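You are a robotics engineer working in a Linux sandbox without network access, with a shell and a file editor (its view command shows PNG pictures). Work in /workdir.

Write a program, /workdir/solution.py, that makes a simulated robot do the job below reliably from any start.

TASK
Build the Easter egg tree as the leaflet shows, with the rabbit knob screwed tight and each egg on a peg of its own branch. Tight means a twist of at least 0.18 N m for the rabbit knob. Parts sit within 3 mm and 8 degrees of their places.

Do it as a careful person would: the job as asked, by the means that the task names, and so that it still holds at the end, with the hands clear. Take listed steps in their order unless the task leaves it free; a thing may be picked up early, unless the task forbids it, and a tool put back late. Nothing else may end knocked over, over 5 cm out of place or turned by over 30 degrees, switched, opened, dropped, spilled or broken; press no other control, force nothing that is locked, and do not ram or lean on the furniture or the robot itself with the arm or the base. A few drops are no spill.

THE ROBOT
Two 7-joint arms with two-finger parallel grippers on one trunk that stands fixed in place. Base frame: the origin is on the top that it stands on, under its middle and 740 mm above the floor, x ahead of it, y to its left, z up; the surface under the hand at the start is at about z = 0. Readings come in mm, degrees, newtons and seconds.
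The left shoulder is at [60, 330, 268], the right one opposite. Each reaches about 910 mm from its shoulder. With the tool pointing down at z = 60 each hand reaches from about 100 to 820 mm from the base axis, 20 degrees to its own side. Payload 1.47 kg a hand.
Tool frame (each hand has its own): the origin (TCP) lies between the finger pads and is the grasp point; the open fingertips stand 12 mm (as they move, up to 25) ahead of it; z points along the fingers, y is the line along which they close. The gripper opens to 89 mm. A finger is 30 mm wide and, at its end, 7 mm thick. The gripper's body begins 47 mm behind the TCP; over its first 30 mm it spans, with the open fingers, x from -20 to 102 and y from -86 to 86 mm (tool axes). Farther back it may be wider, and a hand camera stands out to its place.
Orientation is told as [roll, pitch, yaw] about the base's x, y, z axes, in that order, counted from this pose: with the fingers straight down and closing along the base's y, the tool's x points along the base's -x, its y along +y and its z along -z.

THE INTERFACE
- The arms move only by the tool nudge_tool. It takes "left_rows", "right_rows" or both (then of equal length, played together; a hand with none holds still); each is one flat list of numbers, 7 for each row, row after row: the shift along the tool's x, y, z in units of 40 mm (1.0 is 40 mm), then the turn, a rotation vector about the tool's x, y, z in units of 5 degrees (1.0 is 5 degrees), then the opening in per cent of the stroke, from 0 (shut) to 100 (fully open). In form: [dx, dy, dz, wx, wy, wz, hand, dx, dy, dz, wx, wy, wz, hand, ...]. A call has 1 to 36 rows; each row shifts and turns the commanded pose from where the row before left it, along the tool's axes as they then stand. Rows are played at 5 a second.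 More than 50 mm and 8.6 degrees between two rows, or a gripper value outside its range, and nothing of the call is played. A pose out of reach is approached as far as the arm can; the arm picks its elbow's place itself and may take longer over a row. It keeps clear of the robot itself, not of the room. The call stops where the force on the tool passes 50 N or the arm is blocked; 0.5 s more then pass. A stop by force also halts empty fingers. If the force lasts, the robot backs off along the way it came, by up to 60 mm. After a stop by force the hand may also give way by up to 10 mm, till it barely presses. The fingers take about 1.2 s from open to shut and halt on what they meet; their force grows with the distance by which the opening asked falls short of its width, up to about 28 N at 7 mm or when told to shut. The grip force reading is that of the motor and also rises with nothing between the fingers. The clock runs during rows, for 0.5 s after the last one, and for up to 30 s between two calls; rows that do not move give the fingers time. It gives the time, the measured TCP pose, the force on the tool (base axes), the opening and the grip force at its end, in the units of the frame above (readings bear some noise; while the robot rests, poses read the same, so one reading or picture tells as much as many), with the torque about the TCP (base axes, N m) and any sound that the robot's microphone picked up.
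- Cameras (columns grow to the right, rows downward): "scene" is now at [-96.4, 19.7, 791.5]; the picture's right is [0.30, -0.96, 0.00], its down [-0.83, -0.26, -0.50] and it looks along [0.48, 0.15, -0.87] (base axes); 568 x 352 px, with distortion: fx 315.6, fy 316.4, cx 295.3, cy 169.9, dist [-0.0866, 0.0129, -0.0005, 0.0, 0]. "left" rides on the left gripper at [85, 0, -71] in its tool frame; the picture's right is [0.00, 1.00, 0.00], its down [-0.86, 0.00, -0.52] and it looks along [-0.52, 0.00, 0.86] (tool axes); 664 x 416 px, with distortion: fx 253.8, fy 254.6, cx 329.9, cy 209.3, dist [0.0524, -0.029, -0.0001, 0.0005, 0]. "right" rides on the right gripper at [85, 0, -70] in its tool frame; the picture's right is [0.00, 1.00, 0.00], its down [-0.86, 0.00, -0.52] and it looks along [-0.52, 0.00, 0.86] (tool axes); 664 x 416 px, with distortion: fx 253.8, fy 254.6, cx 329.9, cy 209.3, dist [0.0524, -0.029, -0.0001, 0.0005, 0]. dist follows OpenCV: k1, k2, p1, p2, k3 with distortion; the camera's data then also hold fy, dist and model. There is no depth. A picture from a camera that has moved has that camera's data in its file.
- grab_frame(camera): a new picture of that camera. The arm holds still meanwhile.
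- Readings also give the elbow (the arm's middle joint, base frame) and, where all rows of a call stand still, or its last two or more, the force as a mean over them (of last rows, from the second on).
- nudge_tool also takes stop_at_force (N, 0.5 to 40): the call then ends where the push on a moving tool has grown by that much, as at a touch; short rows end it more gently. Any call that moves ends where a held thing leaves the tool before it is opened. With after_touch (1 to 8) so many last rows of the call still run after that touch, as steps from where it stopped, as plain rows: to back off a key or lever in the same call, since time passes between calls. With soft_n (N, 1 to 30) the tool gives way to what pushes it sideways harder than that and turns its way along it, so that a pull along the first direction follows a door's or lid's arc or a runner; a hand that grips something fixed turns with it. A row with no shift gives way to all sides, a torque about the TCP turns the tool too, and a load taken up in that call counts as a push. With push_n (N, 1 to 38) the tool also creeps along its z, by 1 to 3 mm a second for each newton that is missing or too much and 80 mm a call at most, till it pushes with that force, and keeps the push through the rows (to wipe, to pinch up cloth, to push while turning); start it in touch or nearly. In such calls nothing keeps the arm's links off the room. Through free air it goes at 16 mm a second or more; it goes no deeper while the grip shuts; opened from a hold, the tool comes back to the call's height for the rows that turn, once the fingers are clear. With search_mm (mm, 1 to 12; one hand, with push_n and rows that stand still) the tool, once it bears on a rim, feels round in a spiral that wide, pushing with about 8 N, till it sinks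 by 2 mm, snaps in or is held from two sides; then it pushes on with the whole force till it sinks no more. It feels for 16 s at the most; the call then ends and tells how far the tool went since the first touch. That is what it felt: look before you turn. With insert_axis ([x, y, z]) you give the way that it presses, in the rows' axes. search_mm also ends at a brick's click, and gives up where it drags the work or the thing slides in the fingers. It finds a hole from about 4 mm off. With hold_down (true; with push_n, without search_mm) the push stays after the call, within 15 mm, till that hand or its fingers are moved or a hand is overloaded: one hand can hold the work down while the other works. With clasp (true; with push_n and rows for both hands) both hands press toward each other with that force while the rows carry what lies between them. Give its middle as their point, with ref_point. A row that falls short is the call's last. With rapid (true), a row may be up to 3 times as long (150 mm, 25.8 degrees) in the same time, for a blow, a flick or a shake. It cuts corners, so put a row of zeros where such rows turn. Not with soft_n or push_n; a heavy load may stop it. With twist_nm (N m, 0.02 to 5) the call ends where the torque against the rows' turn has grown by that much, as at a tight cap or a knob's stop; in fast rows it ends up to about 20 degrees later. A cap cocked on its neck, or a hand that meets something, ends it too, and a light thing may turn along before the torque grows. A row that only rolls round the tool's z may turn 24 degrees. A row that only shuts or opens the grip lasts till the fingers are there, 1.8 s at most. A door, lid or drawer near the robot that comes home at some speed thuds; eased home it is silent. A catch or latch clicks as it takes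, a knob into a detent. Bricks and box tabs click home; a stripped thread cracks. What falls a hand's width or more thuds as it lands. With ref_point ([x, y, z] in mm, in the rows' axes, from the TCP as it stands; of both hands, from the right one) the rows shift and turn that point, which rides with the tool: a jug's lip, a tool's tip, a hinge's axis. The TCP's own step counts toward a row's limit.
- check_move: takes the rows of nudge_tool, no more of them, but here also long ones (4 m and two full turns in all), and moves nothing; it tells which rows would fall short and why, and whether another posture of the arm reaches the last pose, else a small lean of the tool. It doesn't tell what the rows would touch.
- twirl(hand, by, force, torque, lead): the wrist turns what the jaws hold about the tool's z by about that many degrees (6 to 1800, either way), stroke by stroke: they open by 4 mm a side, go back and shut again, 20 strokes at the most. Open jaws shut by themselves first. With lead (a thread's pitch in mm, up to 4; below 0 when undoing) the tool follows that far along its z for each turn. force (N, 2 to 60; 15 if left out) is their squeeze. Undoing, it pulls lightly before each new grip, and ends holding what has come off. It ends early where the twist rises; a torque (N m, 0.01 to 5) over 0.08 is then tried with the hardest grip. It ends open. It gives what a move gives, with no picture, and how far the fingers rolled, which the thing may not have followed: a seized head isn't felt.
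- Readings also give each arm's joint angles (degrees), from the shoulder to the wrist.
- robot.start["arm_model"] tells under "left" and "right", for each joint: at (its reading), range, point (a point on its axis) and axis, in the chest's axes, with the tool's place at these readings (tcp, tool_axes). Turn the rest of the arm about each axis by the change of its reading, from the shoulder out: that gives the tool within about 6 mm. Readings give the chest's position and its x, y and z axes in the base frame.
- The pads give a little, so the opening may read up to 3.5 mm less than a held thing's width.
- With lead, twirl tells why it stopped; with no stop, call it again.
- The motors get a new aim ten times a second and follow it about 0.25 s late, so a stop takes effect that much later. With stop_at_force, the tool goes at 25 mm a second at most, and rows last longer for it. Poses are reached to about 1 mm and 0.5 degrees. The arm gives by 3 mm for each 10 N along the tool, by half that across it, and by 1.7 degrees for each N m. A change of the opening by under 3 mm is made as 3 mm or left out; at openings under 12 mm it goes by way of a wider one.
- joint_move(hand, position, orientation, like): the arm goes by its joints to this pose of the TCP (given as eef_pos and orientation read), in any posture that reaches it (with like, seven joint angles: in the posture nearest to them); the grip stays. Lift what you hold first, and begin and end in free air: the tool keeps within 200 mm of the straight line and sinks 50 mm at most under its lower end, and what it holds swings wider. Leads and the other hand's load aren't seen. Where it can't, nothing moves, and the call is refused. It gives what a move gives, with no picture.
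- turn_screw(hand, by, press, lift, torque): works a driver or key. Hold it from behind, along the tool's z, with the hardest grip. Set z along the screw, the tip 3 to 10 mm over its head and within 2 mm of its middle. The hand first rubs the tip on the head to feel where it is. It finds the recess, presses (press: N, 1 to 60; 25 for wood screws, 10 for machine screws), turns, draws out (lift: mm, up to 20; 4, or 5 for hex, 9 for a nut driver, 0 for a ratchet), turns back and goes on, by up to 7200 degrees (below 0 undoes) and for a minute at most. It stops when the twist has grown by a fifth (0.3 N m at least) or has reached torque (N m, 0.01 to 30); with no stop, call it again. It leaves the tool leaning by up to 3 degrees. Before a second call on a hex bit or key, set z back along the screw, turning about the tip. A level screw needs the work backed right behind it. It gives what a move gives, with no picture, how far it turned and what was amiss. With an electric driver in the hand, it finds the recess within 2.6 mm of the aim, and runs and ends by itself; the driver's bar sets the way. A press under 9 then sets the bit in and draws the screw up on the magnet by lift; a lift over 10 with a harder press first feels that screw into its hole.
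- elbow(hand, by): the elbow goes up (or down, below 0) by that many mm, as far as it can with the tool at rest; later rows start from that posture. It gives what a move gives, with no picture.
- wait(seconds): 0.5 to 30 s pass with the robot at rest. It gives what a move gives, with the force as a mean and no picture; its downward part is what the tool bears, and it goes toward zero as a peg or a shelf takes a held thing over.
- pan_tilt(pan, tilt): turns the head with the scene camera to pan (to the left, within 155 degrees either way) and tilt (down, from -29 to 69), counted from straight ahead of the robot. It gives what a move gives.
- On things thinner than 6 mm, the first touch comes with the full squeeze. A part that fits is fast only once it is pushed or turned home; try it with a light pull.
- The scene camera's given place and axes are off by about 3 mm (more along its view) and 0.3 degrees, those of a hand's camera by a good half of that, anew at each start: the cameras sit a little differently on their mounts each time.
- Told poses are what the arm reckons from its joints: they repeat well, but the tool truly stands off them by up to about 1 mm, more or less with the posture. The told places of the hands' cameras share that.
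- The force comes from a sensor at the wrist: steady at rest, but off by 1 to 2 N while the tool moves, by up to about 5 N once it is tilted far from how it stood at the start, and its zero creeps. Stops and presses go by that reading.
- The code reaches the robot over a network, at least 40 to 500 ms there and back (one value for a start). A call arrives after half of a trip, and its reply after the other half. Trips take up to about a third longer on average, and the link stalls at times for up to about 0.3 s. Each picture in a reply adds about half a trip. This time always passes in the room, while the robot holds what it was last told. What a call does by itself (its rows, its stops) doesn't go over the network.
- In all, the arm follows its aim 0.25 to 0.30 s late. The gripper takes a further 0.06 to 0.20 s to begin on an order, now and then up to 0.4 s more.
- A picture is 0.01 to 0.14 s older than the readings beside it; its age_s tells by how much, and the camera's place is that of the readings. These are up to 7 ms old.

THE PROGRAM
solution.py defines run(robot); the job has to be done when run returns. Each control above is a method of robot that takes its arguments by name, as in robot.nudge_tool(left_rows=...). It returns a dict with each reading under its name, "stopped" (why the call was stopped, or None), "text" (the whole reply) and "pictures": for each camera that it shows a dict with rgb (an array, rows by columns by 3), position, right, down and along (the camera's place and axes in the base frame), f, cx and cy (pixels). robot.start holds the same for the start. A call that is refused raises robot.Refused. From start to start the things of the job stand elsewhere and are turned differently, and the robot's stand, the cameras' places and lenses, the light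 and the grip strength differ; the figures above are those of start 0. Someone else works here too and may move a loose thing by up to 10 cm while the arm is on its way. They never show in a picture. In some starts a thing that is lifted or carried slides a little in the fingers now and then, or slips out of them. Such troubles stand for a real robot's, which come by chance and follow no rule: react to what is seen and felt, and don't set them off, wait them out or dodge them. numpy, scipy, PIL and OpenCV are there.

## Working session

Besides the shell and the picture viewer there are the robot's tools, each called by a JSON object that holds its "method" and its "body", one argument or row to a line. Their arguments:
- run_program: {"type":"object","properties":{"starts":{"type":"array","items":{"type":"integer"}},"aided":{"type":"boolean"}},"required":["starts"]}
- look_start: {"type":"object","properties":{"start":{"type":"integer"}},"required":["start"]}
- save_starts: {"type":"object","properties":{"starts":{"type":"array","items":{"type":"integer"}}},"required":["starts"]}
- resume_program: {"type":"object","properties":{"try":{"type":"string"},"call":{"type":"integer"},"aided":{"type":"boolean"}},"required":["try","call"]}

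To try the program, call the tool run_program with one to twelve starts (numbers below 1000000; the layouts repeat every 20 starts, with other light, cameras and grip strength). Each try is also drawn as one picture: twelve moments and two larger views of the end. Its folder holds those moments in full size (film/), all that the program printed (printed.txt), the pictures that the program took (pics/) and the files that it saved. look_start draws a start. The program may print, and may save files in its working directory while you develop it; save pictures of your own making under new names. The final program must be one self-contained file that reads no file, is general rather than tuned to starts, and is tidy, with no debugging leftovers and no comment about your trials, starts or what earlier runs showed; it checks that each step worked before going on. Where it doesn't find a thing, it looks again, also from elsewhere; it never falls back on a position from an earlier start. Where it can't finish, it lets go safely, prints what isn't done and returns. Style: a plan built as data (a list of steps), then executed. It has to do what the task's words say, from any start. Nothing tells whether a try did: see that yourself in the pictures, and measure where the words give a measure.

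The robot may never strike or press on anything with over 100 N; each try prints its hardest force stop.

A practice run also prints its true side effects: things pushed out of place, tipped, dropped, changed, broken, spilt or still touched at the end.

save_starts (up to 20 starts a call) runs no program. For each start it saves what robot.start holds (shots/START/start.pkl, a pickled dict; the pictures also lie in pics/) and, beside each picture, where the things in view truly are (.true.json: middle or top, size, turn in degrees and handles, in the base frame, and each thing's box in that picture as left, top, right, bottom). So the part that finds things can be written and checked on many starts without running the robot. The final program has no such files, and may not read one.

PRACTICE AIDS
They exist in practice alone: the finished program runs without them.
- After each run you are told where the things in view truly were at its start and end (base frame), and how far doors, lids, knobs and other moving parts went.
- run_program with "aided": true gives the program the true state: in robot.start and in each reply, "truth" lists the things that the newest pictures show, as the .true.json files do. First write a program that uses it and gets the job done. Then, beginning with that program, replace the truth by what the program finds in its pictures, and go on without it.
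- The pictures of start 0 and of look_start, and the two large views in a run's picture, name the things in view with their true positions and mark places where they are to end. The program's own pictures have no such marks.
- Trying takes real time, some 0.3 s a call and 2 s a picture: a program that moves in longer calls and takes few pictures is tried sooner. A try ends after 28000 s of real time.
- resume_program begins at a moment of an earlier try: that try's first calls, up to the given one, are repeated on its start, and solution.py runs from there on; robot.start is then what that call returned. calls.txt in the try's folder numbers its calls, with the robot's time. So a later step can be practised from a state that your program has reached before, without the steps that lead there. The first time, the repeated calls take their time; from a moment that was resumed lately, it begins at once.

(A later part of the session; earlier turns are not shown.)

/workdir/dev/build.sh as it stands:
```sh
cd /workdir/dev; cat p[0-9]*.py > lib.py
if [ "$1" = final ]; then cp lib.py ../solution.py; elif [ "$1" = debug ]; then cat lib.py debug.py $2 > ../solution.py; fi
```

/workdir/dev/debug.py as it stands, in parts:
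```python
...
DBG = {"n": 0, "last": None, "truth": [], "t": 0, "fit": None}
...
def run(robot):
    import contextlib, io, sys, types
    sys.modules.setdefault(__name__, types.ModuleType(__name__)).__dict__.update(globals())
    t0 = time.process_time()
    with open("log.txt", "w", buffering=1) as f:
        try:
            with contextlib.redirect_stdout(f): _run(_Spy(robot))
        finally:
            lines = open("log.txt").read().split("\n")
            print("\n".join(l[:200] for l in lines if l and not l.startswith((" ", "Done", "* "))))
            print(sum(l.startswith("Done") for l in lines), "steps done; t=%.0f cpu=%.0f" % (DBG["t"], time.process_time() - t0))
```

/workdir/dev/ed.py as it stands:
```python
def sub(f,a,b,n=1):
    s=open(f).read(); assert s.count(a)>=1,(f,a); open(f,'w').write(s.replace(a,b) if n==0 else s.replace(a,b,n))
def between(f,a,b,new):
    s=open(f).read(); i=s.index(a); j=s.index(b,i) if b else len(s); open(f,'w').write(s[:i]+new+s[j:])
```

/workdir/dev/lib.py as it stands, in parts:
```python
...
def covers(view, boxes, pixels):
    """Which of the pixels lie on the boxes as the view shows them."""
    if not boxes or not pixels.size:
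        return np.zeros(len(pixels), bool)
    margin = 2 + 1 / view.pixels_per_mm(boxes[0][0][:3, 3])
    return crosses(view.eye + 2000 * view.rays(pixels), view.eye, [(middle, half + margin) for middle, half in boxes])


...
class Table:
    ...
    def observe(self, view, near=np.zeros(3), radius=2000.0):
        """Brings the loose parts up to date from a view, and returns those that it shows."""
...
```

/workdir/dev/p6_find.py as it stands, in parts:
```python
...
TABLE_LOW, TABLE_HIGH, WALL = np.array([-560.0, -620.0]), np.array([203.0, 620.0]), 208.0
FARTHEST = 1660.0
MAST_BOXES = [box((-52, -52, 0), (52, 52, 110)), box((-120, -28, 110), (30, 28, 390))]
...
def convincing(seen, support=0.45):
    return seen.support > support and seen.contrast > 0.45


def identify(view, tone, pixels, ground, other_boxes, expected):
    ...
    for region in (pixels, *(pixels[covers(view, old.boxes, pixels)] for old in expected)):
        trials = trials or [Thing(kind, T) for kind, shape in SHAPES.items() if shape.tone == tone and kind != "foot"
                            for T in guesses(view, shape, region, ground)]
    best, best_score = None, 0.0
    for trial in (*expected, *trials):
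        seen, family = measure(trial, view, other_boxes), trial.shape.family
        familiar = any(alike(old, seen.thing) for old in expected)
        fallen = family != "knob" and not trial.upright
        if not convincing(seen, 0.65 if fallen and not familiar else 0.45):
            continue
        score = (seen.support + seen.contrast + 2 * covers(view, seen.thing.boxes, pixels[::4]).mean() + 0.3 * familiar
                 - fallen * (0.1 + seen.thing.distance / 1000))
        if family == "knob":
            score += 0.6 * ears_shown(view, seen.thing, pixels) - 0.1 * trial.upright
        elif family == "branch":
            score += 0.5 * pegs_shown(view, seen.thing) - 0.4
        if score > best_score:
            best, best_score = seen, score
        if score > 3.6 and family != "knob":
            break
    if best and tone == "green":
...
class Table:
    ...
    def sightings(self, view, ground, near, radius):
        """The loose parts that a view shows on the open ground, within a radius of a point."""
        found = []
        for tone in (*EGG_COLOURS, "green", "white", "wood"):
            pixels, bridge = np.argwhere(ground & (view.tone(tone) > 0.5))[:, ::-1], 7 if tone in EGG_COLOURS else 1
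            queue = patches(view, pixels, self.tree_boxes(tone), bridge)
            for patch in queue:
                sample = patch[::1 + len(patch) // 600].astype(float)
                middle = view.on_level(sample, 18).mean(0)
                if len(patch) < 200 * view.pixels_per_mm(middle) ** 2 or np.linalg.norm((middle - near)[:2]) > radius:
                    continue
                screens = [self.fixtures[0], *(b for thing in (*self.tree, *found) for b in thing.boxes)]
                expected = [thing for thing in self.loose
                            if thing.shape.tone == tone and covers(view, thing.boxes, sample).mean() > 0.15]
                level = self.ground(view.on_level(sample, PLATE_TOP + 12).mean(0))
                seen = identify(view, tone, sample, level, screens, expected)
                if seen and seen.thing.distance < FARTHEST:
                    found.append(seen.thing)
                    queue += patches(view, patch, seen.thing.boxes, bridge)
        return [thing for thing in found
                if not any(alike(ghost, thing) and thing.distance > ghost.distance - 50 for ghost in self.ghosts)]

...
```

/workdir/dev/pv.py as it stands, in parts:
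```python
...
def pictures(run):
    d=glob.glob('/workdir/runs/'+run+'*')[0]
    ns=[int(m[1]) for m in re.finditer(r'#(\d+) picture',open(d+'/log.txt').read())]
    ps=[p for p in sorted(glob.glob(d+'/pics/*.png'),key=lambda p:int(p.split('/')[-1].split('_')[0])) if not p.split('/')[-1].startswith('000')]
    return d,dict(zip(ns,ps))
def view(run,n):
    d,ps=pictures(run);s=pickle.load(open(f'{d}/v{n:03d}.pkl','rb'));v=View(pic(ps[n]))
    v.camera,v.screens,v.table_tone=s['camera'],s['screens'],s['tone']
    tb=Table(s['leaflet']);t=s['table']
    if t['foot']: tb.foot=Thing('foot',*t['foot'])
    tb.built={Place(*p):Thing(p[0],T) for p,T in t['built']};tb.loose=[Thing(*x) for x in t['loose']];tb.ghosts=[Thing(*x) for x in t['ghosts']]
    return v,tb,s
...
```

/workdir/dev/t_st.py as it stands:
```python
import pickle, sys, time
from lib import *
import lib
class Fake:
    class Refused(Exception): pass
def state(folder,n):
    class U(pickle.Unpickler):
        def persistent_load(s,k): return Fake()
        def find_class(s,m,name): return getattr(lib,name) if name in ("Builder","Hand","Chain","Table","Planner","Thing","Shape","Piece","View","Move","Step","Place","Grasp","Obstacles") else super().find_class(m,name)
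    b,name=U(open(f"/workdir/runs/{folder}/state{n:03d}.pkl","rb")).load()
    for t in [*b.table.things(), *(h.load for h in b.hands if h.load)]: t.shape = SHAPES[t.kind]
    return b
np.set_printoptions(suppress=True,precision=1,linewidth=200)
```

{"method": "run_program", "body": {
  "starts": [2,10,24,25,26],
  "aided": true
}}

```text
start 2: the simulator could not run this start; take another

start 10: the program ran to its end; ended at 184 s after 97 calls; force stops 0; side effects: none; picture: runs/032_start10/film.png
truly, at the start (base frame, mm): egg tree foot middle [323.0, -6.0, 105.0], turned -89.0 degrees; longest branch middle [282.0, 257.0, 13.0], turned -2.0 degrees; wooden bead middle [432.0, -244.0, 17.0], turned -4.0 degrees; pink peg egg middle [115.0, -124.0, 25.0], turned -93.0 degrees; pink peg egg middle [255.0, -357.0, 25.0], turned 51.0 degrees; long branch middle [321.0, 482.0, 13.0], turned 107.0 degrees; wooden bead middle [115.0, -14.0, 17.0], turned 162.0 degrees; blue peg egg middle [238.0, -428.0, 25.0], turned 124.0 degrees; blue peg egg middle [418.0, -414.0, 25.0], turned 120.0 degrees; short branch middle [353.0, 180.0, 13.0], turned 0.0 degrees; wooden bead middle [43.0, -181.0, 17.0], turned 10.0 degrees; yellow peg egg middle [436.0, -103.0, 25.0], turned -20.0 degrees; yellow peg egg middle [357.0, -174.0, 25.0], turned -53.0 degrees; shortest branch middle [384.0, 312.0, 13.0], turned 0.0 degrees; purple peg egg middle [292.0, -198.0, 25.0], turned -77.0 degrees; purple peg egg middle [380.0, -314.0, 25.0], turned 21.0 degrees
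truly, at the end (base frame, mm): egg tree foot middle [323.0, -6.0, 105.0], turned -89.0 degrees; longest branch middle [154.0, 190.0, 13.0], turned 40.0 degrees; wooden bead middle [432.0, -244.0, 17.0], turned -4.0 degrees; pink peg egg middle [115.0, -124.0, 25.0], turned -93.0 degrees; pink peg egg middle [255.0, -357.0, 25.0], turned 51.0 degrees; long branch middle [321.0, 482.0, 13.0], turned 107.0 degrees; wooden bead middle [115.0, -14.0, 17.0], turned 162.0 degrees; blue peg egg middle [238.0, -428.0, 25.0], turned 124.0 degrees; blue peg egg middle [418.0, -414.0, 25.0], turned 120.0 degrees; short branch middle [353.0, 180.0, 13.0], turned 0.0 degrees; wooden bead middle [43.0, -181.0, 17.0], turned 10.0 degrees; yellow peg egg middle [436.0, -103.0, 25.0], turned -20.0 degrees; yellow peg egg middle [357.0, -174.0, 25.0], turned -53.0 degrees; shortest branch middle [384.0, 312.0, 13.0], turned 0.0 degrees; purple peg egg middle [292.0, -198.0, 25.0], turned -77.0 degrees; purple peg egg middle [380.0, -314.0, 25.0], turned 21.0 degrees
FOOT BELIEF [-14. -38.   0.]
Setback in step 'put on longest branch': the longest branch does not go down to its place
Setback in step 'put on longest branch': joint_move was refused: it found no way there; nothing moved
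Setback in step 'put on longest branch': joint_move was refused: it found no way there; nothing moved
Setback in step 'put on longest branch': joint_move was refused: it found no way there; nothing moved
Setback in step 'put on longest branch': joint_move was refused: it found no way there; nothing moved
Setback in step 'put on longest branch': joint_move was refused: it found no way there; nothing moved
Setback in step 'put on longest branch': joint_move was refused: it found no way there; nothing moved
Setback in step 'put on longest branch': joint_move was refused: it found no way there; nothing moved
Setback in step 'put on longest branch': joint_move was refused: it found no way there; nothing moved
While standing back: joint_move was refused: it found no way there; nothing moved
Not done: put on longest branch; put on bead; put on long branch; put on bead; put on short branch; put on bead; put on shortest branch; screw on rabbit knob; put on pink egg; put on pink egg; put on 
3 steps done; t=184 cpu=28

start 24: the program ran to its end; ended at 1406 s after 520 calls; force stops 0; side effects: none; picture: runs/032_start24/film.png
truly, at the start (base frame, mm): egg tree foot middle [412.0, 98.0, 105.0], turned 42.0 degrees; longest branch middle [341.0, 311.0, 13.0], turned 0.0 degrees; wooden bead middle [411.0, -280.0, 17.0], turned -178.0 degrees; pink peg egg middle [211.0, -161.0, 25.0], turned -177.0 degrees; pink peg egg middle [563.0, -215.0, 25.0], turned 130.0 degrees; long branch middle [474.0, 457.0, 13.0], turned 11.0 degrees; wooden bead middle [478.0, -202.0, 17.0], turned 81.0 degrees; blue peg egg middle [465.0, -360.0, 25.0], turned -24.0 degrees; blue peg egg middle [437.0, -110.0, 25.0], turned -120.0 degrees; short branch middle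 [356.0, 249.0, 13.0], turned -1.0 degrees; wooden bead middle [514.0, -302.0, 17.0], turned -3.0 degrees; yellow peg egg middle [256.0, 134.0, 25.0], turned 111.0 degrees; yellow peg egg middle [256.0, -243.0, 25.0], turned -61.0 degrees; shortest branch middle [363.0, 376.0, 13.0], turned -3.0 degrees; purple peg egg middle [337.0, -84.0, 25.0], turned -125.0 degrees; purple peg egg middle [336.0, -294.0, 25.0], turned -44.0 degrees
truly, at the end (base frame, mm): egg tree foot middle [413.0, 98.0, 105.0], turned 42.0 degrees; longest branch middle [413.0, 98.0, 53.0], turned 41.0 degrees; wooden bead middle [413.0, 97.0, 71.0], turned -164.0 degrees; pink peg egg middle [211.0, -161.0, 25.0], turned -177.0 degrees; pink peg egg middle [563.0, -215.0, 25.0], turned 130.0 degrees; long branch middle [359.0, 254.0, 27.0], turned 77.0 degrees; wooden bead middle [404.0, -30.0, 16.0], turned -53.0 degrees; blue peg egg middle [465.0, -360.0, 25.0], turned -24.0 degrees; blue peg egg middle [437.0, -110.0, 25.0], turned -120.0 degrees; short branch middle [356.0, 249.0, 13.0], turned -1.0 degrees; wooden bead middle [514.0, -302.0, 17.0], turned -3.0 degrees; yellow peg egg middle [256.0, 134.0, 25.0], turned 111.0 degrees; yellow peg egg middle [256.0, -243.0, 25.0], turned -61.0 degrees; shortest branch middle [363.0, 376.0, 13.0], turned -3.0 degrees; purple peg egg middle [337.0, -84.0, 25.0], turned -125.0 degrees; purple peg egg middle [336.0, -294.0, 25.0], turned -44.0 degrees
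FOOT BELIEF [32. 10.  0.]
DROPPED bead tree [461.  82. 232.]
Setback in step 'put on bead': the bead slipped out of the left hand
Setback in step 'make room': the bead lies otherwise than it seemed
DROPPED long branch across [359. 249.  79.]
Setback in step 'put on long branch': the long branch slipped out of the left hand
Setback in step 'put on long branch': the long branch is not where it was seen
Setback in step 'put on long branch': no long branch is in sight
Setback in step 'put on long branch': the long branch is not where it was seen
Setback in step 'put on long branch': no long branch is in sight
Setback in step 'put on long branch': the long branch is not where it was seen
Setback in step 'put on long branch': the long branch is not where it was seen
Setback in step 'put on long branch': no long branch is in sight
Setback in step 'put on long branch': the long branch is not where it was seen
Not done: put on long branch; put on bead; put on short branch; put on bead; put on shortest branch; screw on rabbit knob; put on pink egg; put on pink egg; put on blue egg; put on blue egg; put on ye
24 steps done; t=1406 cpu=296

start 25: the simulator could not run this start; take another

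start 26: the simulator could not run this start; take another
```

```bash
cd /workdir/runs; ls -d 032*; for d in 032*; do echo "== $d"; ls -la --time-style=full-iso $d | awk '{print $6,$7,$9}' | sort | sed -n '2p;$p'; tail -n 4 $d/log.txt 2>/dev/null | cut -c1-250; done; ps aux --sort=-%cpu | head -5
```

```text
032_start10
032_start2
032_start24
032_start25
032_start26
== 032_start10
1970-01-01 00:00:00.000000000 calls.txt
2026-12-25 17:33:08.760792098 .
  #96 t=180 nudge r n=16  p=[269.0, 181.1, 357.0] o=[0.0, 0.1, -140.3] F=[0.0, 0.1, 0.0] M=[-0.02, 0.0, 0.01] w=43.2 q=[52, 17, 20, 75, -6, 89, 32] 
      lag [-0.12  0.66  0.33] [ 0.14 -0.17 -0.05]
  #97 t=184 joint r n=0  p=[275.5, -702.1, 389.5] o=[-0.1, -0.1, 120.0] F=[-0.1, 0.2, -0.3] M=[-0.05, -0.02, 0.01] w=43.2 q=[-58, -8, -2, 99, 0, 89, 0] 
Not done: put on longest branch; put on bead; put on long branch; put on bead; put on short branch; put on bead; put on shortest branch; screw on rabbit knob; put on pink egg; put on pink egg; put on blue egg; put on blue egg; put on yellow egg; put 
== 032_start2
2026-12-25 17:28:28.180781843 solution.py
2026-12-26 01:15:11.369805337 .link
   seen pink egg 410.2 -135.5; pink egg 329.0 -323.4; blue egg 445.4 -308.6; blue egg 182.3 -316.0; yellow egg 521.4 -257.9; yellow egg 230.7 -210.0; purple egg 607.6 -314.4; purple egg 128.8 -92.8; rabbit knob 254.8 -611.3 lying; bead 120.9 -211.1
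  #141 t=385 joint r n=0  p=[275.1, -702.1, 389.7] o=[-0.1, 0.2, 119.9] F=[0.1, 0.5, 0.3] M=[-0.08, 0.02, -0.01] w=48.0 q=[-59, -8, -1, 100, 0, 89, 0] 
  #142 t=387 joint l n=0  p=[312.5, 542.0, 360.0] o=[0.0, -0.1, -140.2] F=[-0.4, 0.4, 0.1] M=[-0.07, -0.05, -0.02] w=42.8 q=[-40, -28, 0, 122, 0, 86, 0] 
  #143 picture left
== 032_start24
1970-01-01 00:00:00.000000000 calls.txt
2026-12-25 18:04:29.396860833 .
      lag [-0.1  0.9 -1. ] [ 0.19 -0.04  0.  ]
  #519 t=1404 joint l n=0  p=[275.6, 701.5, 390.1] o=[0.0, 0.2, -119.9] F=[0.4, 0.0, 0.4] M=[0.02, 0.07, -0.02] w=88.8 q=[-59, -8, -1, 100, 0, 89, 0] 
  #520 t=1406 joint r n=0  p=[274.9, -702.7, 390.1] o=[0.0, -0.2, 120.0] F=[0.2, -0.8, -0.1] M=[0.1, 0.02, -0.01] w=88.8 q=[-54, -8, -6, 99, -1, 89, 1] 
Not done: put on long branch; put on bead; put on short branch; put on bead; put on shortest branch; screw on rabbit knob; put on pink egg; put on pink egg; put on blue egg; put on blue egg; put on yellow egg; put on yellow egg; put on purple egg; pu
== 032_start25
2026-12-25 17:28:27.464781817 solution.py
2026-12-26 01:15:08.297805224 .link
* #219 stops so far: 1, the hardest at 57 N
  #220 t=598 joint r n=0  p=[337.4, -150.5, 360.1] o=[0.0, -0.1, -146.9] F=[-0.1, -1.0, -0.2] M=[0.15, -0.02, 0.01] w=88.9 q=[33, -28, 0, 122, 0, 86, 0] stops so far: 1, the hardest at 57 N
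* #220 stops so far: 1, the hardest at 57 N
  #221 picture right
== 032_start26
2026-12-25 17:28:27.885202456 solution.py
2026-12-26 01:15:10.941805321 .link
   seen pink egg 356.0 -154.3; yellow egg 374.5 -223.5; yellow egg 440.3 -86.2; purple egg 204.9 -205.2; rabbit knob 201.6 -48.8 lying; bead 315.9 -243.4; bead 280.2 -135.8; long branch 150.7 117.8; blue egg 515.7 -199.3 lying; shortest branch 370.6 
  #194 t=520 joint l n=0  p=[274.5, 702.5, 389.8] o=[-0.1, -0.2, -120.0] F=[-0.2, 0.0, -0.7] M=[0.0, -0.04, 0.0] w=43.2 q=[-60, -8, 0, 99, 0, 89, 0] 
  #195 t=523 joint r n=0  p=[491.0, -3.9, 359.6] o=[0.0, -0.1, -142.8] F=[0.2, 0.7, 0.8] M=[-0.1, 0.04, 0.02] w=43.2 q=[35, 14, 2, 78, 0, 88, 0] 
  #196 picture right
USER       PID %CPU %MEM    VSZ   RSS TTY      STAT START   TIME COMMAND
root      4967  0.9  0.0      0     0 ?        I    Dec25   7:37 [kdamond.0]
root         1  0.3  0.3  67216 14944 ?        S<Ll Dec25   3:42 /process_api --firecracker-init --addr 0.0.0.0:2024 --max-ws-buffer-size 32768 --block-local-connections --log-vsock-port 5002 --control-vsock-port 5001 --listen-vsock-port 2024 --tcp-readiness-only --auth-required
root        15  0.0  0.0      0     0 ?        I    Dec25   0:19 [rcu_preempt]
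```

```bash
cd /workdir/dev; ls /workdir/runs/032_start2 | head -30 | tr '\n' ' '; ls /workdir/runs/032_start2 | grep -c v; ls /workdir/runs/032_start2/pics | tail -3; cat > /tmp/t.py <<'EOF'
from pv import *
import signal,traceback
_id=lib.identify
def idf(view,tone,pixels,ground,boxes,expected):
    r=_id(view,tone,pixels,ground,boxes,expected);global N;N+=1
    if N>25: print(tone,len(pixels),[e.kind for e in expected],r and (r.thing.kind,r.thing.middle,r.thing.upright,round(r.support,2),round(r.share,2),round(covers(view,r.thing.boxes,pixels).mean(),2)))
    if N>31: raise KeyboardInterrupt
    return r
lib.identify=idf
for run,n in (('032_start2/',143),('032_start25',221),('032_start26',196)):
    N=0
    try:
        v,tb,s=view(run,n);tb.observe(v);print('no loop')
    except KeyboardInterrupt: print('LOOP',run)
    except Exception: traceback.print_exc(limit=1)
EOF
PYTHONPATH=.:$PYTHONPATH timeout 100 python3 /tmp/t.py
```

```text
d017_load.jpg d033_foot.jpg d033_load.jpg d040_in.jpg d056_load.jpg d074_in.jpg d088_load.jpg d102_foot.jpg d102_load.jpg d109_in.jpg d125_in.jpg log.txt pics printed.txt solution.py state007.pkl state020.pkl state040.pkl state046.pkl state059.pkl state073.pkl state078.pkl state091.pkl state109.pkl state124.pkl v005.pkl v007.pkl v011.pkl v017.pkl v026.pkl 27
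173_right.png
176_left.json
176_left.png
green 385 ['long branch'] ('long branch', array([208.1,  53.2,   7. ]), np.True_, 0.83, np.float64(0.96), np.float64(0.0))
green 385 ['long branch'] ('long branch', array([208.1,  53.2,   7. ]), np.True_, 0.83, np.float64(0.96), np.float64(0.0))
green 385 ['long branch'] ('long branch', array([208.1,  53.2,   7. ]), np.True_, 0.83, np.float64(0.96), np.float64(0.0))
green 385 ['long branch'] ('long branch', array([208.1,  53.2,   7. ]), np.True_, 0.83, np.float64(0.96), np.float64(0.0))
green 385 ['long branch'] ('long branch', array([208.1,  53.2,   7. ]), np.True_, 0.83, np.float64(0.96), np.float64(0.0))
green 385 ['long branch'] ('long branch', array([208.1,  53.2,   7. ]), np.True_, 0.83, np.float64(0.96), np.float64(0.0))
green 385 ['long branch'] ('long branch', array([208.1,  53.2,   7. ]), np.True_, 0.83, np.float64(0.96), np.float64(0.0))
LOOP 032_start25
green 473 ['long branch'] ('long branch', array([142.2, 120.1,   7. ]), np.True_, 0.93, np.float64(0.94), np.float64(0.0))
green 473 ['long branch'] ('long branch', array([142.2, 120.1,   7. ]), np.True_, 0.93, np.float64(0.94), np.float64(0.0))
green 473 ['long branch'] ('long branch', array([142.2, 120.1,   7. ]), np.True_, 0.93, np.float64(0.94), np.float64(0.0))
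green 473 ['long branch'] ('long branch', array([142.2, 120.1,   7. ]), np.True_, 0.93, np.float64(0.94), np.float64(0.0))
green 473 ['long branch'] ('long branch', array([142.2, 120.1,   7. ]), np.True_, 0.93, np.float64(0.94), np.float64(0.0))
green 473 ['long branch'] ('long branch', array([142.2, 120.1,   7. ]), np.True_, 0.93, np.float64(0.94), np.float64(0.0))
green 473 ['long branch'] ('long branch', array([142.2, 120.1,   7. ]), np.True_, 0.93, np.float64(0.94), np.float64(0.0))
LOOP 032_start26Traceback (most recent call last):
  File "/tmp/t.py", line 13, in <module>
    v,tb,s=view(run,n);tb.observe(v);print('no loop')
           ~~~~^^^^^^^
NotADirectoryError: [Errno 20] Not a directory: '/workdir/runs/032_start2/v040.pkl/log.txt'
```

```bash
cd /workdir/dev; cat > /tmp/e.py <<'EOF'
from ed import *
sub('p6_find.py','            for patch in queue:\n','            for patch in itertools.islice(queue, MOST_PATCHES):\n')
sub('p6_find.py','FARTHEST = 1660.0','FARTHEST, MOST_PATCHES = 1660.0, 40')
sub('p6_find.py','''        if not convincing(seen, 0.65 if fallen and not familiar else 0.45):
            continue
        score = (seen.support + seen.contrast + 2 * covers(view, seen.thing.boxes, pixels[::4]).mean() + 0.3 * familiar
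                 - fallen * (0.1 + seen.thing.distance / 1000))
''','''        covered = covers(view, seen.thing.boxes, pixels[::4]).mean()
        if covered < 0.1 or not convincing(seen, 0.65 if fallen and not familiar else 0.45):
            continue
        score = seen.support + seen.contrast + 2 * covered + 0.3 * familiar - fallen * (0.1 + seen.thing.distance / 1000)
''')
sub('debug.py','    t0 = time.process_time()\n','    t0 = time.process_time()\n    import faulthandler; DBG["wd"] = open("watchdog.txt", "w"); faulthandler.dump_traceback_later(1500, exit=True, file=DBG["wd"])\n')
sub('debug.py','        finally:\n            lines','        finally:\n            faulthandler.cancel_dump_traceback_later()\n            lines')
sub('pv.py',"d=glob.glob('/workdir/runs/'+run+'*')[0]","d=sorted(glob.glob('/workdir/runs/'+run+'*'))[0]")
EOF
PYTHONPATH=.:$PYTHONPATH python3 /tmp/e.py; sh build.sh; sed -i "s#032_start2/#032_start2#" /tmp/t.py; PYTHONPATH=.:$PYTHONPATH timeout 100 python3 /tmp/t.py; grep -n "while \|for .* in queue" p[0-9]*.py | cut -c1-150
echo; grep -v -E "^   seen|^      lag" /workdir/runs/032_start10/log.txt | grep -B16 -A22 -m1 "REFUSED" | cut -c1-200
```

```text
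no loop
no loop
no loop
p8_plan.py:18:# Where the hand is while it sets an egg on one of the outermost pegs, in the foot's frame.
p90_cell.py:138:        while hand.tool[2, 3] < SAFE_HEIGHT - 55:
p91_job.py:180:        while self.missing() and (view := next(views, None)):
p91_job.py:245:        while (to_do := [step for step in self.plan if step not in self.done]) and setbacks[to_do[0]] <= MOST_SETBACKS:

  #76 t=155 nudge r n=36 {'stop_at_force': 3} p=[321.7, 38.8, 236.9] o=[0.0, 0.3, -89.2] F=[-0.1, 0.4, 0.4] M=[-0.04, -0.01, 0.01] w=27.9 q=[42, -4, 12, 120, 1, 64, -37] stopped in row 4 (right hand):
 D #76 CATCH [  2.8   1.3 169.4] [ 0.3 -0.1]
  #77 t=156 nudge r n=4  p=[326.9, 40.8, 241.0] o=[0.0, 0.4, -89.2] F=[-0.2, -0.1, -0.9] M=[0.05, -0.03, 0.01] w=27.9 q=[42, -3, 12, 118, 1, 64, -37] 
  #78 t=158 nudge r n=36 {'stop_at_force': 3} p=[326.6, 40.7, 236.9] o=[0.0, 0.3, -89.2] F=[-0.2, 0.2, 0.2] M=[-0.02, 0.0, 0.01] w=27.9 q=[42, -3, 12, 119, 1, 64, -37] stopped in row 4 (right hand): T
 D #78 CATCH [  4.6  -3.6 169.4] [ 0.3 -0. ]
  #79 t=159 nudge r n=3  p=[327.4, 40.5, 240.3] o=[0.0, 0.4, -89.2] F=[0.0, 0.2, -0.7] M=[0.0, 0.0, 0.0] w=27.9 q=[42, -3, 12, 118, 1, 64, -37] 
  #80 t=161 nudge r n=3  p=[322.7, 36.7, 258.7] o=[0.0, 0.4, -89.2] F=[0.0, 0.0, -1.0] M=[0.03, -0.01, 0.02] w=27.9 q=[42, -5, 12, 117, 1, 67, -38] 
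Setback in step 'put on longest branch': the longest branch does not go down to its place
 STATE 80 recover
  #81 picture right
  #82 t=166 nudge r n=16  p=[213.4, 240.2, 88.1] o=[-0.1, 0.7, -139.8] F=[0.2, 0.1, -0.5] M=[0.02, -0.01, 0.02] w=27.9 q=[60, 33, 18, 98, -12, 51, 43] 
  #83 picture right
 L #83 load s=0.92 n=166 k=1 moved [ 0.2  0.   0.   0.1  0.1 -0. ] err [0.8 1.3 0.7] tilt 1 vs 0.5
  #84 t=171 nudge r n=20 {'stop_at_force': 2.5} p=[212.4, 238.9, 27.7] o=[0.0, 0.1, -140.3] F=[0.0, 0.0, -0.1] M=[0.07, -0.06, 0.0] w=27.9 q=[61, 39, 16, 98, -14, 45, 44] stopped in row 20 (right hand
  #85 t=173 nudge r n=2  p=[212.3, 238.9, 27.7] o=[0.0, 0.1, -140.3] F=[-0.1, -0.1, -0.4] M=[0.0, -0.02, 0.01] w=43.2 q=[61, 39, 16, 98, -14, 45, 44] 
  #86 t=174 nudge r n=5  p=[212.8, 237.9, 102.7] o=[0.0, 0.1, -140.3] F=[0.0, 0.2, -0.2] M=[-0.05, -0.01, 0.0] w=43.2 q=[60, 31, 18, 97, -12, 53, 43] 
  #87 joint_move REFUSED it found no way there; nothing moved
Setback in step 'put on longest branch': joint_move was refused: it found no way there; nothing moved
 STATE 87 recover
  #88 joint_move REFUSED it found no way there; nothing moved
Setback in step 'put on longest branch': joint_move was refused: it found no way there; nothing moved
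 STATE 88 recover
  #89 joint_move REFUSED it found no way there; nothing moved
Setback in step 'put on longest branch': joint_move was refused: it found no way there; nothing moved
 STATE 89 recover
  #90 joint_move REFUSED it found no way there; nothing moved
Setback in step 'put on longest branch': joint_move was refused: it found no way there; nothing moved
 STATE 90 recover
  #91 joint_move REFUSED it found no way there; nothing moved
Setback in step 'put on longest branch': joint_move was refused: it found no way there; nothing moved
 STATE 91 recover
  #92 joint_move REFUSED it found no way there; nothing moved
Setback in step 'put on longest branch': joint_move was refused: it found no way there; nothing moved
 STATE 92 recover
  #93 joint_move REFUSED it found no way there; nothing moved
Setback in step 'put on longest branch': joint_move was refused: it found no way there; nothing moved
 STATE 93 recover
  #94 joint_move REFUSED it found no way there; nothing moved
Setback in step 'put on longest branch': joint_move was refused: it found no way there; nothing moved
```

```bash
cd /workdir/dev; for s in 2 25 26; do echo "== $s"; grep -E "^(Setback|DROPPED|FOOT|Done: put)" /workdir/runs/032_start$s/log.txt | cut -c1-130; done; grep -v -E "^   seen|^      lag" /workdir/runs/032_start25/log.txt | grep -B12 -A3 -m1 "stops so far" | cut -c1-260; grep -h -B1 REFUSED /workdir/runs/0{26,27,30,31}*/log.txt | grep -v lag | cut -c1-170 | head
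```

```text
== 2
FOOT BELIEF [-14. -38.   0.]
Setback in step 'put on longest branch': the foot has been moved
Done: put on longest branch
DROPPED bead tree [287.  15. 230.]
Setback in step 'put on bead': the bead slipped out of the left hand
Done: put on bead
DROPPED long branch across [175. 473.  80.]
Setback in step 'put on long branch': the long branch slipped out of the left hand
== 25
FOOT BELIEF [ 10. -40.   0.]
Setback in step 'put on longest branch': the foot is not where it was seen
Setback in step 'make room': the right hand did not arrive: stopped in row 14 (right hand): the force on the tool passed its limit
Done: put on longest branch
Setback in step 'put on bead': the fingers did not close on the bead
DROPPED bead tree [351. 175. 230.]
Setback in step 'put on bead': the bead slipped out of the left hand
Done: put on bead
DROPPED long branch across [229.  70.  82.]
Setback in step 'put on long branch': the long branch slipped out of the left hand
Setback in step 'put on long branch': the long branch is not where it was seen
Setback in step 'put on long branch': the long branch is not where it was seen
== 26
Setback in step 'put on longest branch': the hand touched something beside the longest branch
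FOOT BELIEF [32. 10.  0.]
Setback in step 'put on longest branch': the foot is not where it was seen
Setback in step 'put on longest branch': the longest branch lies otherwise than it seemed
Done: put on longest branch
DROPPED bead tree [419.  55. 231.]
Setback in step 'put on bead': the bead slipped out of the left hand
Done: put on bead
DROPPED long branch across [159. 116.  80.]
Setback in step 'put on long branch': the long branch slipped out of the left hand
  #19 t=59 nudge l n=21 {'stop_at_force': 2.5} p=[144.0, -86.0, 26.9] o=[0.0, 0.0, 100.1] F=[-0.2, 0.3, -0.1] M=[-0.1, -0.02, 0.0] w=28.1 q=[46, 16, 31, 138, -17, 29, 11] stopped in row 21 (left hand): TOUCH
  #20 t=61 nudge l n=2  p=[144.1, -86.0, 26.8] o=[0.0, 0.0, 100.1] F=[-0.2, 0.3, -0.3] M=[-0.05, -0.03, 0.0] w=43.2 q=[46, 16, 31, 138, -17, 29, 11] 
  #21 t=63 nudge l n=5  p=[143.7, -85.8, 101.4] o=[0.0, 0.0, 100.1] F=[0.0, 0.0, -0.1] M=[-0.01, 0.01, -0.01] w=43.2 q=[42, 4, 37, 137, -3, 41, 1] 
  #22 t=66 nudge l n=13  p=[142.0, -85.2, 359.9] o=[0.0, 0.0, 100.1] F=[0.2, 0.3, -0.1] M=[-0.05, 0.03, -0.01] w=43.2 q=[41, -13, 33, 106, 7, 84, -7] 
  #23 t=69 joint l n=0  p=[274.5, 702.4, 390.3] o=[0.0, -0.2, -120.1] F=[-0.1, 0.1, -0.2] M=[-0.02, -0.01, -0.01] w=43.2 q=[-59, -8, -1, 99, 0, 89, 0] 
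  #24 t=71 pan_t r n=0 {'pan': 0, 'tilt': 62} p=[275.0, -702.1, 390.0] o=[0.0, 0.1, 119.9] F=[-0.2, -0.1, 0.2] M=[0.01, -0.04, -0.01] w=88.9 q=[-60, -8, 0, 99, 0, 89, 0] 
  #25 picture scene
 STATE 25 site_foot
Done: site foot
 STATE 25 make_room
 PICK #25 t=71 bead [386. 114.  42.] right c=5.4 off=-5 lean=-15 roll=-84>-81 J3=0 aside=60 to [325. 266.  35.]
  #26 t=80 joint r n=0  p=[375.1, 108.7, 360.3] o=[0.0, 0.0, 150.0] F=[-0.4, 0.1, 0.2] M=[-0.01, -0.06, 0.0] w=88.9 q=[52, 14, 2, 78, 0, 88, 85] 
  #27 t=84 nudge r n=15  p=[387.1, 124.2, 159.5] o=[-4.1, 15.4, 148.8] F=[-1.9, -0.5, 2.0] M=[-0.02, -0.1, 0.0] w=48.2 q=[58, 18, 1, 107, -20, 52, 102] stops so far: 1, the hardest at 57 N | stopped in row 14 (right hand): the force on the tool passed its limi
* #27 stops so far: 1, the hardest at 57 N | stopped in row 14 (right hand): the force on the tool passed its limit at 57 N (the readings are from after the stop); the commanded pose is now the measured one
Setback in step 'make room': the right hand did not arrive: stopped in row 14 (right hand): the force on the tool passed its limit at 57 N (the readings are from after the stop); the commanded pose is now the measured one
 STATE 27 recover
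  #100 joint_move REFUSED it found no way there; nothing moved
--
 PICK #21 t=58 rabbit knob [186.  71.  16.] left c=9.8 off=-18 lean=-55 roll=-18>78 J3=0 aside=60 to [480. 422.  30.]
  #22 joint_move REFUSED it found no way there; nothing moved
--
  #455 joint_move REFUSED it found no way there; nothing moved
```

```bash
cd /workdir/dev; ls; wc -l p[0-9]*.py; cat p90_cell.py
```

```text
_r.py
base.py
bias3.pkl
build.sh
catch.pkl
debug.py
det3.txt
det4.txt
det5.txt
det_new.txt
det_old.txt
drop.py
drop2.py
e1.py
e2.py
e3.py
e4.py
e5.py
e6.py
e7.py
e8.py
e9.py
ed.py
eggs.pkl
lg.sh
lib.py
m.py
mo.py
old1
old2
old3
old4
old5
old6
old7
oldlib.py
p0_head.py
p1_geom.py
p2_parts.py
p3_view.py
p4_hand.py
p5_arm.py
p6_find.py
p7_robot.py
p8_plan.py
p90_cell.py
p91_job.py
pl.sh
plan_a.txt
plan_all.txt
plan_b.txt
pv.py
r.py
reg0.txt
reg1.txt
reg2.txt
reg3.txt
res.sh
t_arm.py
t_bias.py
t_bias2.py
t_bias3.py
t_cal.py
t_cal2.py
t_cal3.py
t_catch.py
t_col.py
t_col2.py
t_det.py
t_det2.py
t_dim.py
t_dim2.py
t_dim3.py
t_dir.py
t_egg.py
t_egg2.py
t_egg3.py
t_egg4.py
t_egg5.py
t_ex.py
t_fing.py
t_fing2.py
t_fit.py
t_foot.py
t_half.py
t_id.py
t_id2.py
t_k.py
t_k2.py
t_k3.py
t_kin.py
t_kn.py
t_leaf.py
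t_leaf2.py
t_load.py
t_load2.py
t_map.py
t_mv.py
t_plan.py
t_pole.py
t_reg.py
t_rel.py
t_show.py
t_slide.py
t_st.py
t_tree.py
t_tree2.py
t_unused.py
t_up.py
t_wall.py
t_why.py
t_x.py
tools.py
vt.py
why.py
    19 p0_head.py
   115 p1_geom.py
   124 p2_parts.py
   263 p3_view.py
    67 p4_hand.py
   148 p5_arm.py
   329 p6_find.py
   152 p7_robot.py
   390 p8_plan.py
   280 p90_cell.py
   279 p91_job.py
  2166 total
# ---------------------------------------------------------------- looking at parts and carrying them

# Where the hands' cameras look from, as (distance, azimuth, roll) about the shoulder, outward counted positive.
VIEWPOINTS = ((330, 0, 0), (330, -45, 0), (330, 40, 0), (280, -70, 60), (500, 0, 150), (540, -25, 0), (480, 35, 90),
              (560, -40, -70))


def slides(load):
    """Poses to which a held part may have slid between the fingers, the nearest first."""
    steps = itertools.product((0, 3.5, -3.5, 7, -7, 11, -11), (0, 4, -4, 8, 12), (0, 3, -3, 7, -7, 12, -12))
    for x, z, tilt in sorted(steps, key=np.linalg.norm):
        yield pose((x, 0, z), turn((0, tilt, 0))) @ load.pose


def grasp_like(move, T):
    """The tool pose that grasps the part of a move at pose T, turned most nearly as in the move."""
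    return min((T @ spun(spin) @ move.grasp for spin in move.thing.shape.spins),
               key=lambda tool: np.linalg.norm(turn_between(tool, move.pick)))


class Workplace:
    """The two hands, what they know of the table, and the handling of single parts."""

    def __init__(self, robot):
        self.robot = robot
        self.hands = [Hand(robot, side) for side in ("left", "right")]
        self.tones = {}
        self.table = self.planner = self.move = None

    def view(self, picture, hand=None):
        view = View(picture)
        if hand:
            view.camera = hand.tool @ hand.mount
        view.screens = [*MAST_BOXES, *(b for h in self.hands for b in h.screens(own_camera=h is hand))]
        if hand not in self.tones:
            self.tones[hand] = table_tone(view)
        view.table_tone = self.tones[hand]
        return view

    def look(self, hand=None):
        """A new view from a hand's camera, or from the head's."""
        camera = hand.side if hand else "scene"
        return self.view(self.robot.grab_frame(camera=camera)["pictures"][camera], hand)

    def find_table(self):
        """Finds the leaflet, which tells where the table is, and the parts that show without moving an arm."""
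        pictures = self.robot.start["pictures"]
        views = [self.view(pictures["scene"]), *(self.view(pictures[hand.side], hand) for hand in self.hands)]
        for pan in (0, 25, -25, 0):
            leaflet = find_leaflet(views)
            if leaflet is not None:
                self.table = Table(leaflet)
                self.planner = Planner(self.table, self.hands)
                for view in views:
                    self.table.observe(view)
                return
            self.robot.pan_tilt(pan=pan, tilt=45)
            views.append(self.look())
        raise Trouble("the leaflet is not in sight")

    def overview(self):
        """The head's view with both arms out of the way."""
        self.planner.aside = PARKINGS[0]
        for hand in self.hands:
            self.park(hand)
        self.robot.pan_tilt(pan=0, tilt=62)
        return self.look()

    def viewpoints(self, variation):
        """The views of the hands' cameras from one place after another."""
        for (distance, azimuth, roll), hand in itertools.product(VIEWPOINTS, self.hands):
            outward = np.sign(hand.chain.shoulder[1])
            spot = hand.chain.from_polar(distance, outward * (azimuth + variation), SAFE_HEIGHT, outward * roll, 0)
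            self.swing_to(hand, spot, hand.chain.plain([spot])[0][0])
            yield self.look(hand)

    def refined(self, thing, view, point, sigma, spins, reaches):
        """The pose of a level part of the tree, measured most exactly at one point of it; None if it is not there."""
        loads = [b for hand in self.hands if hand.load for b in moved_boxes(hand.tool, hand.load.boxes)]
        boxes = [*self.table.boxes(but=thing), *loads]
        found = best_fit(fit(view, thing.pose @ spun(spin), thing.shape, sigma, boxes, reach)
                         for spin in spins for reach in reaches)
        if found is None:
            return None
        level = spun(heading(found.pose[:3, 0]), thing.pose[:3, 3])
        return shifted(level, (apply(found.pose, point) - apply(level, point)) * (1, 1, 0))

    def measure_tree(self, view):
        """Measures the foot, by its colour first, since the plate's upper and lower edge look alike."""
        for _ in range(3):
            found = self.refined(self.table.foot, view, (0, 0, POST_TOP), (5, 5, 0.7, 0.2, 0.2, 4),
                                 (0, 8, -8, 16, -16), (20, 2.5))
            if found is None:
                raise Trouble("the foot is not where it was seen")
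            settled = flat_distance(found, self.table.foot.pose) < 3
            self.table.move_tree(Thing("foot", found))
            if settled:
                return

    def measure_place(self, place, view):
        """Measures the tree, and the branch that a place is on, which has some play on the post."""
        self.measure_tree(view)
        if place.on:
            branch, peg = self.table.carrier(place), (place.end * peg_reach(place.on), 0, PEG_TOP)
            found = self.refined(branch, view, peg, (1.5, 1.5, 0.7, 0.5, 0.5, 2), (0, 2, -2, 4, -4), (2.5, 10, 20))
            if found is not None:
                branch.pose = found

    def measure_load(self, hand, view):
        """Finds out how the part sits between the fingers; tells whether it could."""
        own, boxes = view.seen_from(hand.tool), moved_boxes(inverse(hand.tool), self.table.boxes())
        fits = (fit(own, T, hand.load.shape, (3, 0.5, 1.5, 0.5, 1.5, 0.5), boxes) for T in slides(hand.load))
        weighed = (f._replace(support=f.support - 0.012 * separation(f.pose, hand.load.pose)) for f in fits)
        found = best_fit(weighed, 0.42)
        if found:
            hand.load.pose = found.pose
        return found is not None

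    def drive(self, hand, goal):
        """Takes a hand and its load to a pose by a clear way."""
        path = self.planner.way(hand, goal)
        if path is None:
            raise Trouble(f"there is no clear way for the {hand.side} hand")
        hand.travel(path)

    def withdraw(self, hand):
        """Draws a hand back from a pick, or straight up, till it is clear of the parts or as far as it gets."""
        with contextlib.suppress(Trouble):
            for _ in range(8):
                if self.planner.parts().gaps(straight(hand.tool, 30 * Z), hand.boxes()).min() > 15:
                    return
                at_pick = self.move and separation(hand.tool, self.move.pick) < np.linalg.norm(self.move.lift)
                hand.shift(30 * (unit(self.move.lift) if at_pick else Z))

    def rise(self, hand):
        """Takes a hand up to where it can swing round freely, by the first way that it can keep to."""
        ways = self.planner.ways_up(hand)
        while hand.tool[2, 3] < SAFE_HEIGHT - 55:
            path = next(ways, None)
            if path is None:
                raise Trouble(f"the {hand.side} hand cannot get up")
            with contextlib.suppress(Trouble):
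                hand.travel(path)

    def park(self, hand):
        park, posture = parking(hand.chain, self.planner.aside)
        if np.abs(hand.joints - posture).max() > 5:
            self.rise(hand)
            hand.swing(park, posture)

    def swing_to(self, hand, gate, posture):
        for other in self.hands:
            if other is not hand:
                self.park(other)
        self.rise(hand)
        hand.swing(gate, posture)

    def approach(self, move):
        """Brings the hand over the part of a move, wide open if there is room."""
        hand, self.move, self.planner.aside = move.hand, move, move.aside
        self.swing_to(hand, move.gate, move.posture)
        hand.grip = move.thing.shape.width + FINGER_ROOM
        self.drive(hand, shifted(move.pick, move.lift))
        first_stretch = straight(hand.aim, -20 * unit(move.lift))
        if self.planner.obstacles(hand).gaps(first_stretch, finger_boxes(FULL_OPENING)).min() > 12:
            hand.set_grip(FULL_OPENING)

    def close_in(self, move, part, tool):
        """Lowers the fingers to both sides of a part."""
        hand, waiting = move.hand, shifted(tool, move.lift)
        hand.grip = part.shape.width + FINGER_ROOM
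        if self.planner.obstacles(but=part).gaps(straight(tool, move.lift), hand_boxes(hand.grip)).min() < 1:
            raise Trouble(f"there is no room to take the {part.kind}")
        hand.go(waiting, shifted(waiting, -20 * unit(move.lift)), stride=12)
        if hand.feel([(tool, 5), (tool, 5)], 5):
            raise Trouble(f"the hand touched something beside the {part.kind}")

    def reach(self, move):
        """Goes to the part, looks at it closely and lowers the fingers round it; gives it and the tool's pose."""
        thing = move.thing
        self.approach(move)
        shown = self.table.observe(self.look(move.hand), thing.middle, 220)
        part = next((t for t in shown if t.kind == thing.kind and np.linalg.norm(t.middle - thing.middle) < 18), None)
        if part is None:
            self.table.forget(thing)
            raise Trouble(f"the {thing.kind} is not where it was seen")
        tool = grasp_like(move, part.pose)
        if np.linalg.norm(turn_between(tool, move.pick)) > 20:
            raise Trouble(f"the {thing.kind} lies otherwise than it seemed")
        self.close_in(move, part, tool)
        return part, tool

    def pick(self, move):
        hand, (part, tool) = move.hand, self.reach(move)
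        hand.set_grip(0)
        if abs(hand.opening - part.shape.width + 1.5) > 4.5:
            hand.set_grip(part.shape.width + FINGER_ROOM)
            raise Trouble(f"the fingers did not close on the {part.kind}")
        self.table.loose.remove(part)
        hand.load = Thing(part.kind, inverse(hand.tool) @ tool @ inverse(move.grasp))
        hand.load.pose[1, 3] = 0
        hand.shift(move.lift)

    def set_down(self, hand, place):
        """Sets the load down on the table, with the tool near a pose."""
        target = place @ hand.load.pose
        self.drive(hand, shifted(place, SET_DOWN_RISE * Z))
        known = self.measure_load(hand, self.look(hand))
        seat = hand.holding_at(target)
        legs = [(45, 5), (5, 4 if known else 2), (-2, 1.2)]
        hand.feel([(shifted(seat, height * Z), stride) for height, stride in legs], 2.5)
        part = hand.let_go()
        part.pose = target
        self.table.loose.append(part)
        hand.shift((SET_DOWN_RISE + 15) * Z)

    def roll_back(self, move):
        """Tips a toppled branch toward its underside, and looks how it has come to lie."""
        hand, (part, tool) = move.hand, self.reach(move)
        hand.feel([(shifted(tool, by), 3) for by in sweep(part)], 4)
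        self.table.loose.remove(part)
        hand.shift(move.lift)
        self.table.observe(self.overview())

    def shift(self, move):
        if move.thing.toppled:
            self.roll_back(move)
        else:
            self.pick(move)
            self.set_down(move.hand, move.place)

    def shift_foot(self, move):
        """Takes the foot by its post and sets it down a little way off."""
        hand, foot = move.hand, move.thing
        self.approach(move)
        self.measure_tree(self.look(hand))
        tool, place = (grasp_like(move, T) for T in (foot.pose, move.place @ inverse(move.grasp)))
        self.close_in(move, foot, tool)
        hand.set_grip(0)
        try:
            hand.go(shifted(tool, 8 * Z), shifted(place, 8 * Z), stride=4)
            hand.feel([(shifted(place, -2 * Z), 1.2)], 5)
        finally:
            self.table.move_tree(Thing("foot", spun(heading(hand.tool[:3, 1]) - 90, hand.tool[:3, 3] * (1, 1, 0))))
            hand.set_grip(foot.shape.width + FINGER_ROOM)
        hand.shift(move.lift)
        self.measure_tree(self.look(hand))

    def set_aside(self, hand):
        place = self.planner.way_down(hand)
        if place is None:
            raise Trouble(f"there is no place to set the {hand.load.kind} down")
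        self.set_down(hand, place)

    def lower(self, hand):
        """Takes the load straight down till it touches something, and lets go."""
        hand.feel([(shifted(hand.aim, -hand.aim[2, 3] * Z), 2.5)], 3)
        self.table.loose.append(hand.let_go())

    def fetch(self, kind, target, rise):
        """Gets a part into a hand and `rise` above a target pose, first moving it on the table if need be."""
        for _ in range(4):
            parts = [thing for thing in self.table.loose if thing.kind == kind]
            if not parts:
                raise Trouble(f"no {kind} is in sight")
            moves = [self.planner.best_move(t, fitting_grasps(kind), [target], rise) for t in parts if t.upright]
            move = min(filter(None, moves), key=lambda m: m.cost, default=None)
            if move:
                self.pick(move)
                self.drive(move.hand, shifted(move.place, rise * Z))
                return move.hand
            shifts = itertools.chain((self.planner.shift_move(t, target, rise) for t in parts),
                                     map(self.planner.shift_move, [*self.table.neighbours(parts), *parts]))
            move = next(filter(None, shifts), None)
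            if move is None:
                break
            self.shift(move)
        raise Trouble(f"no hand can take the {kind} to its place")
```

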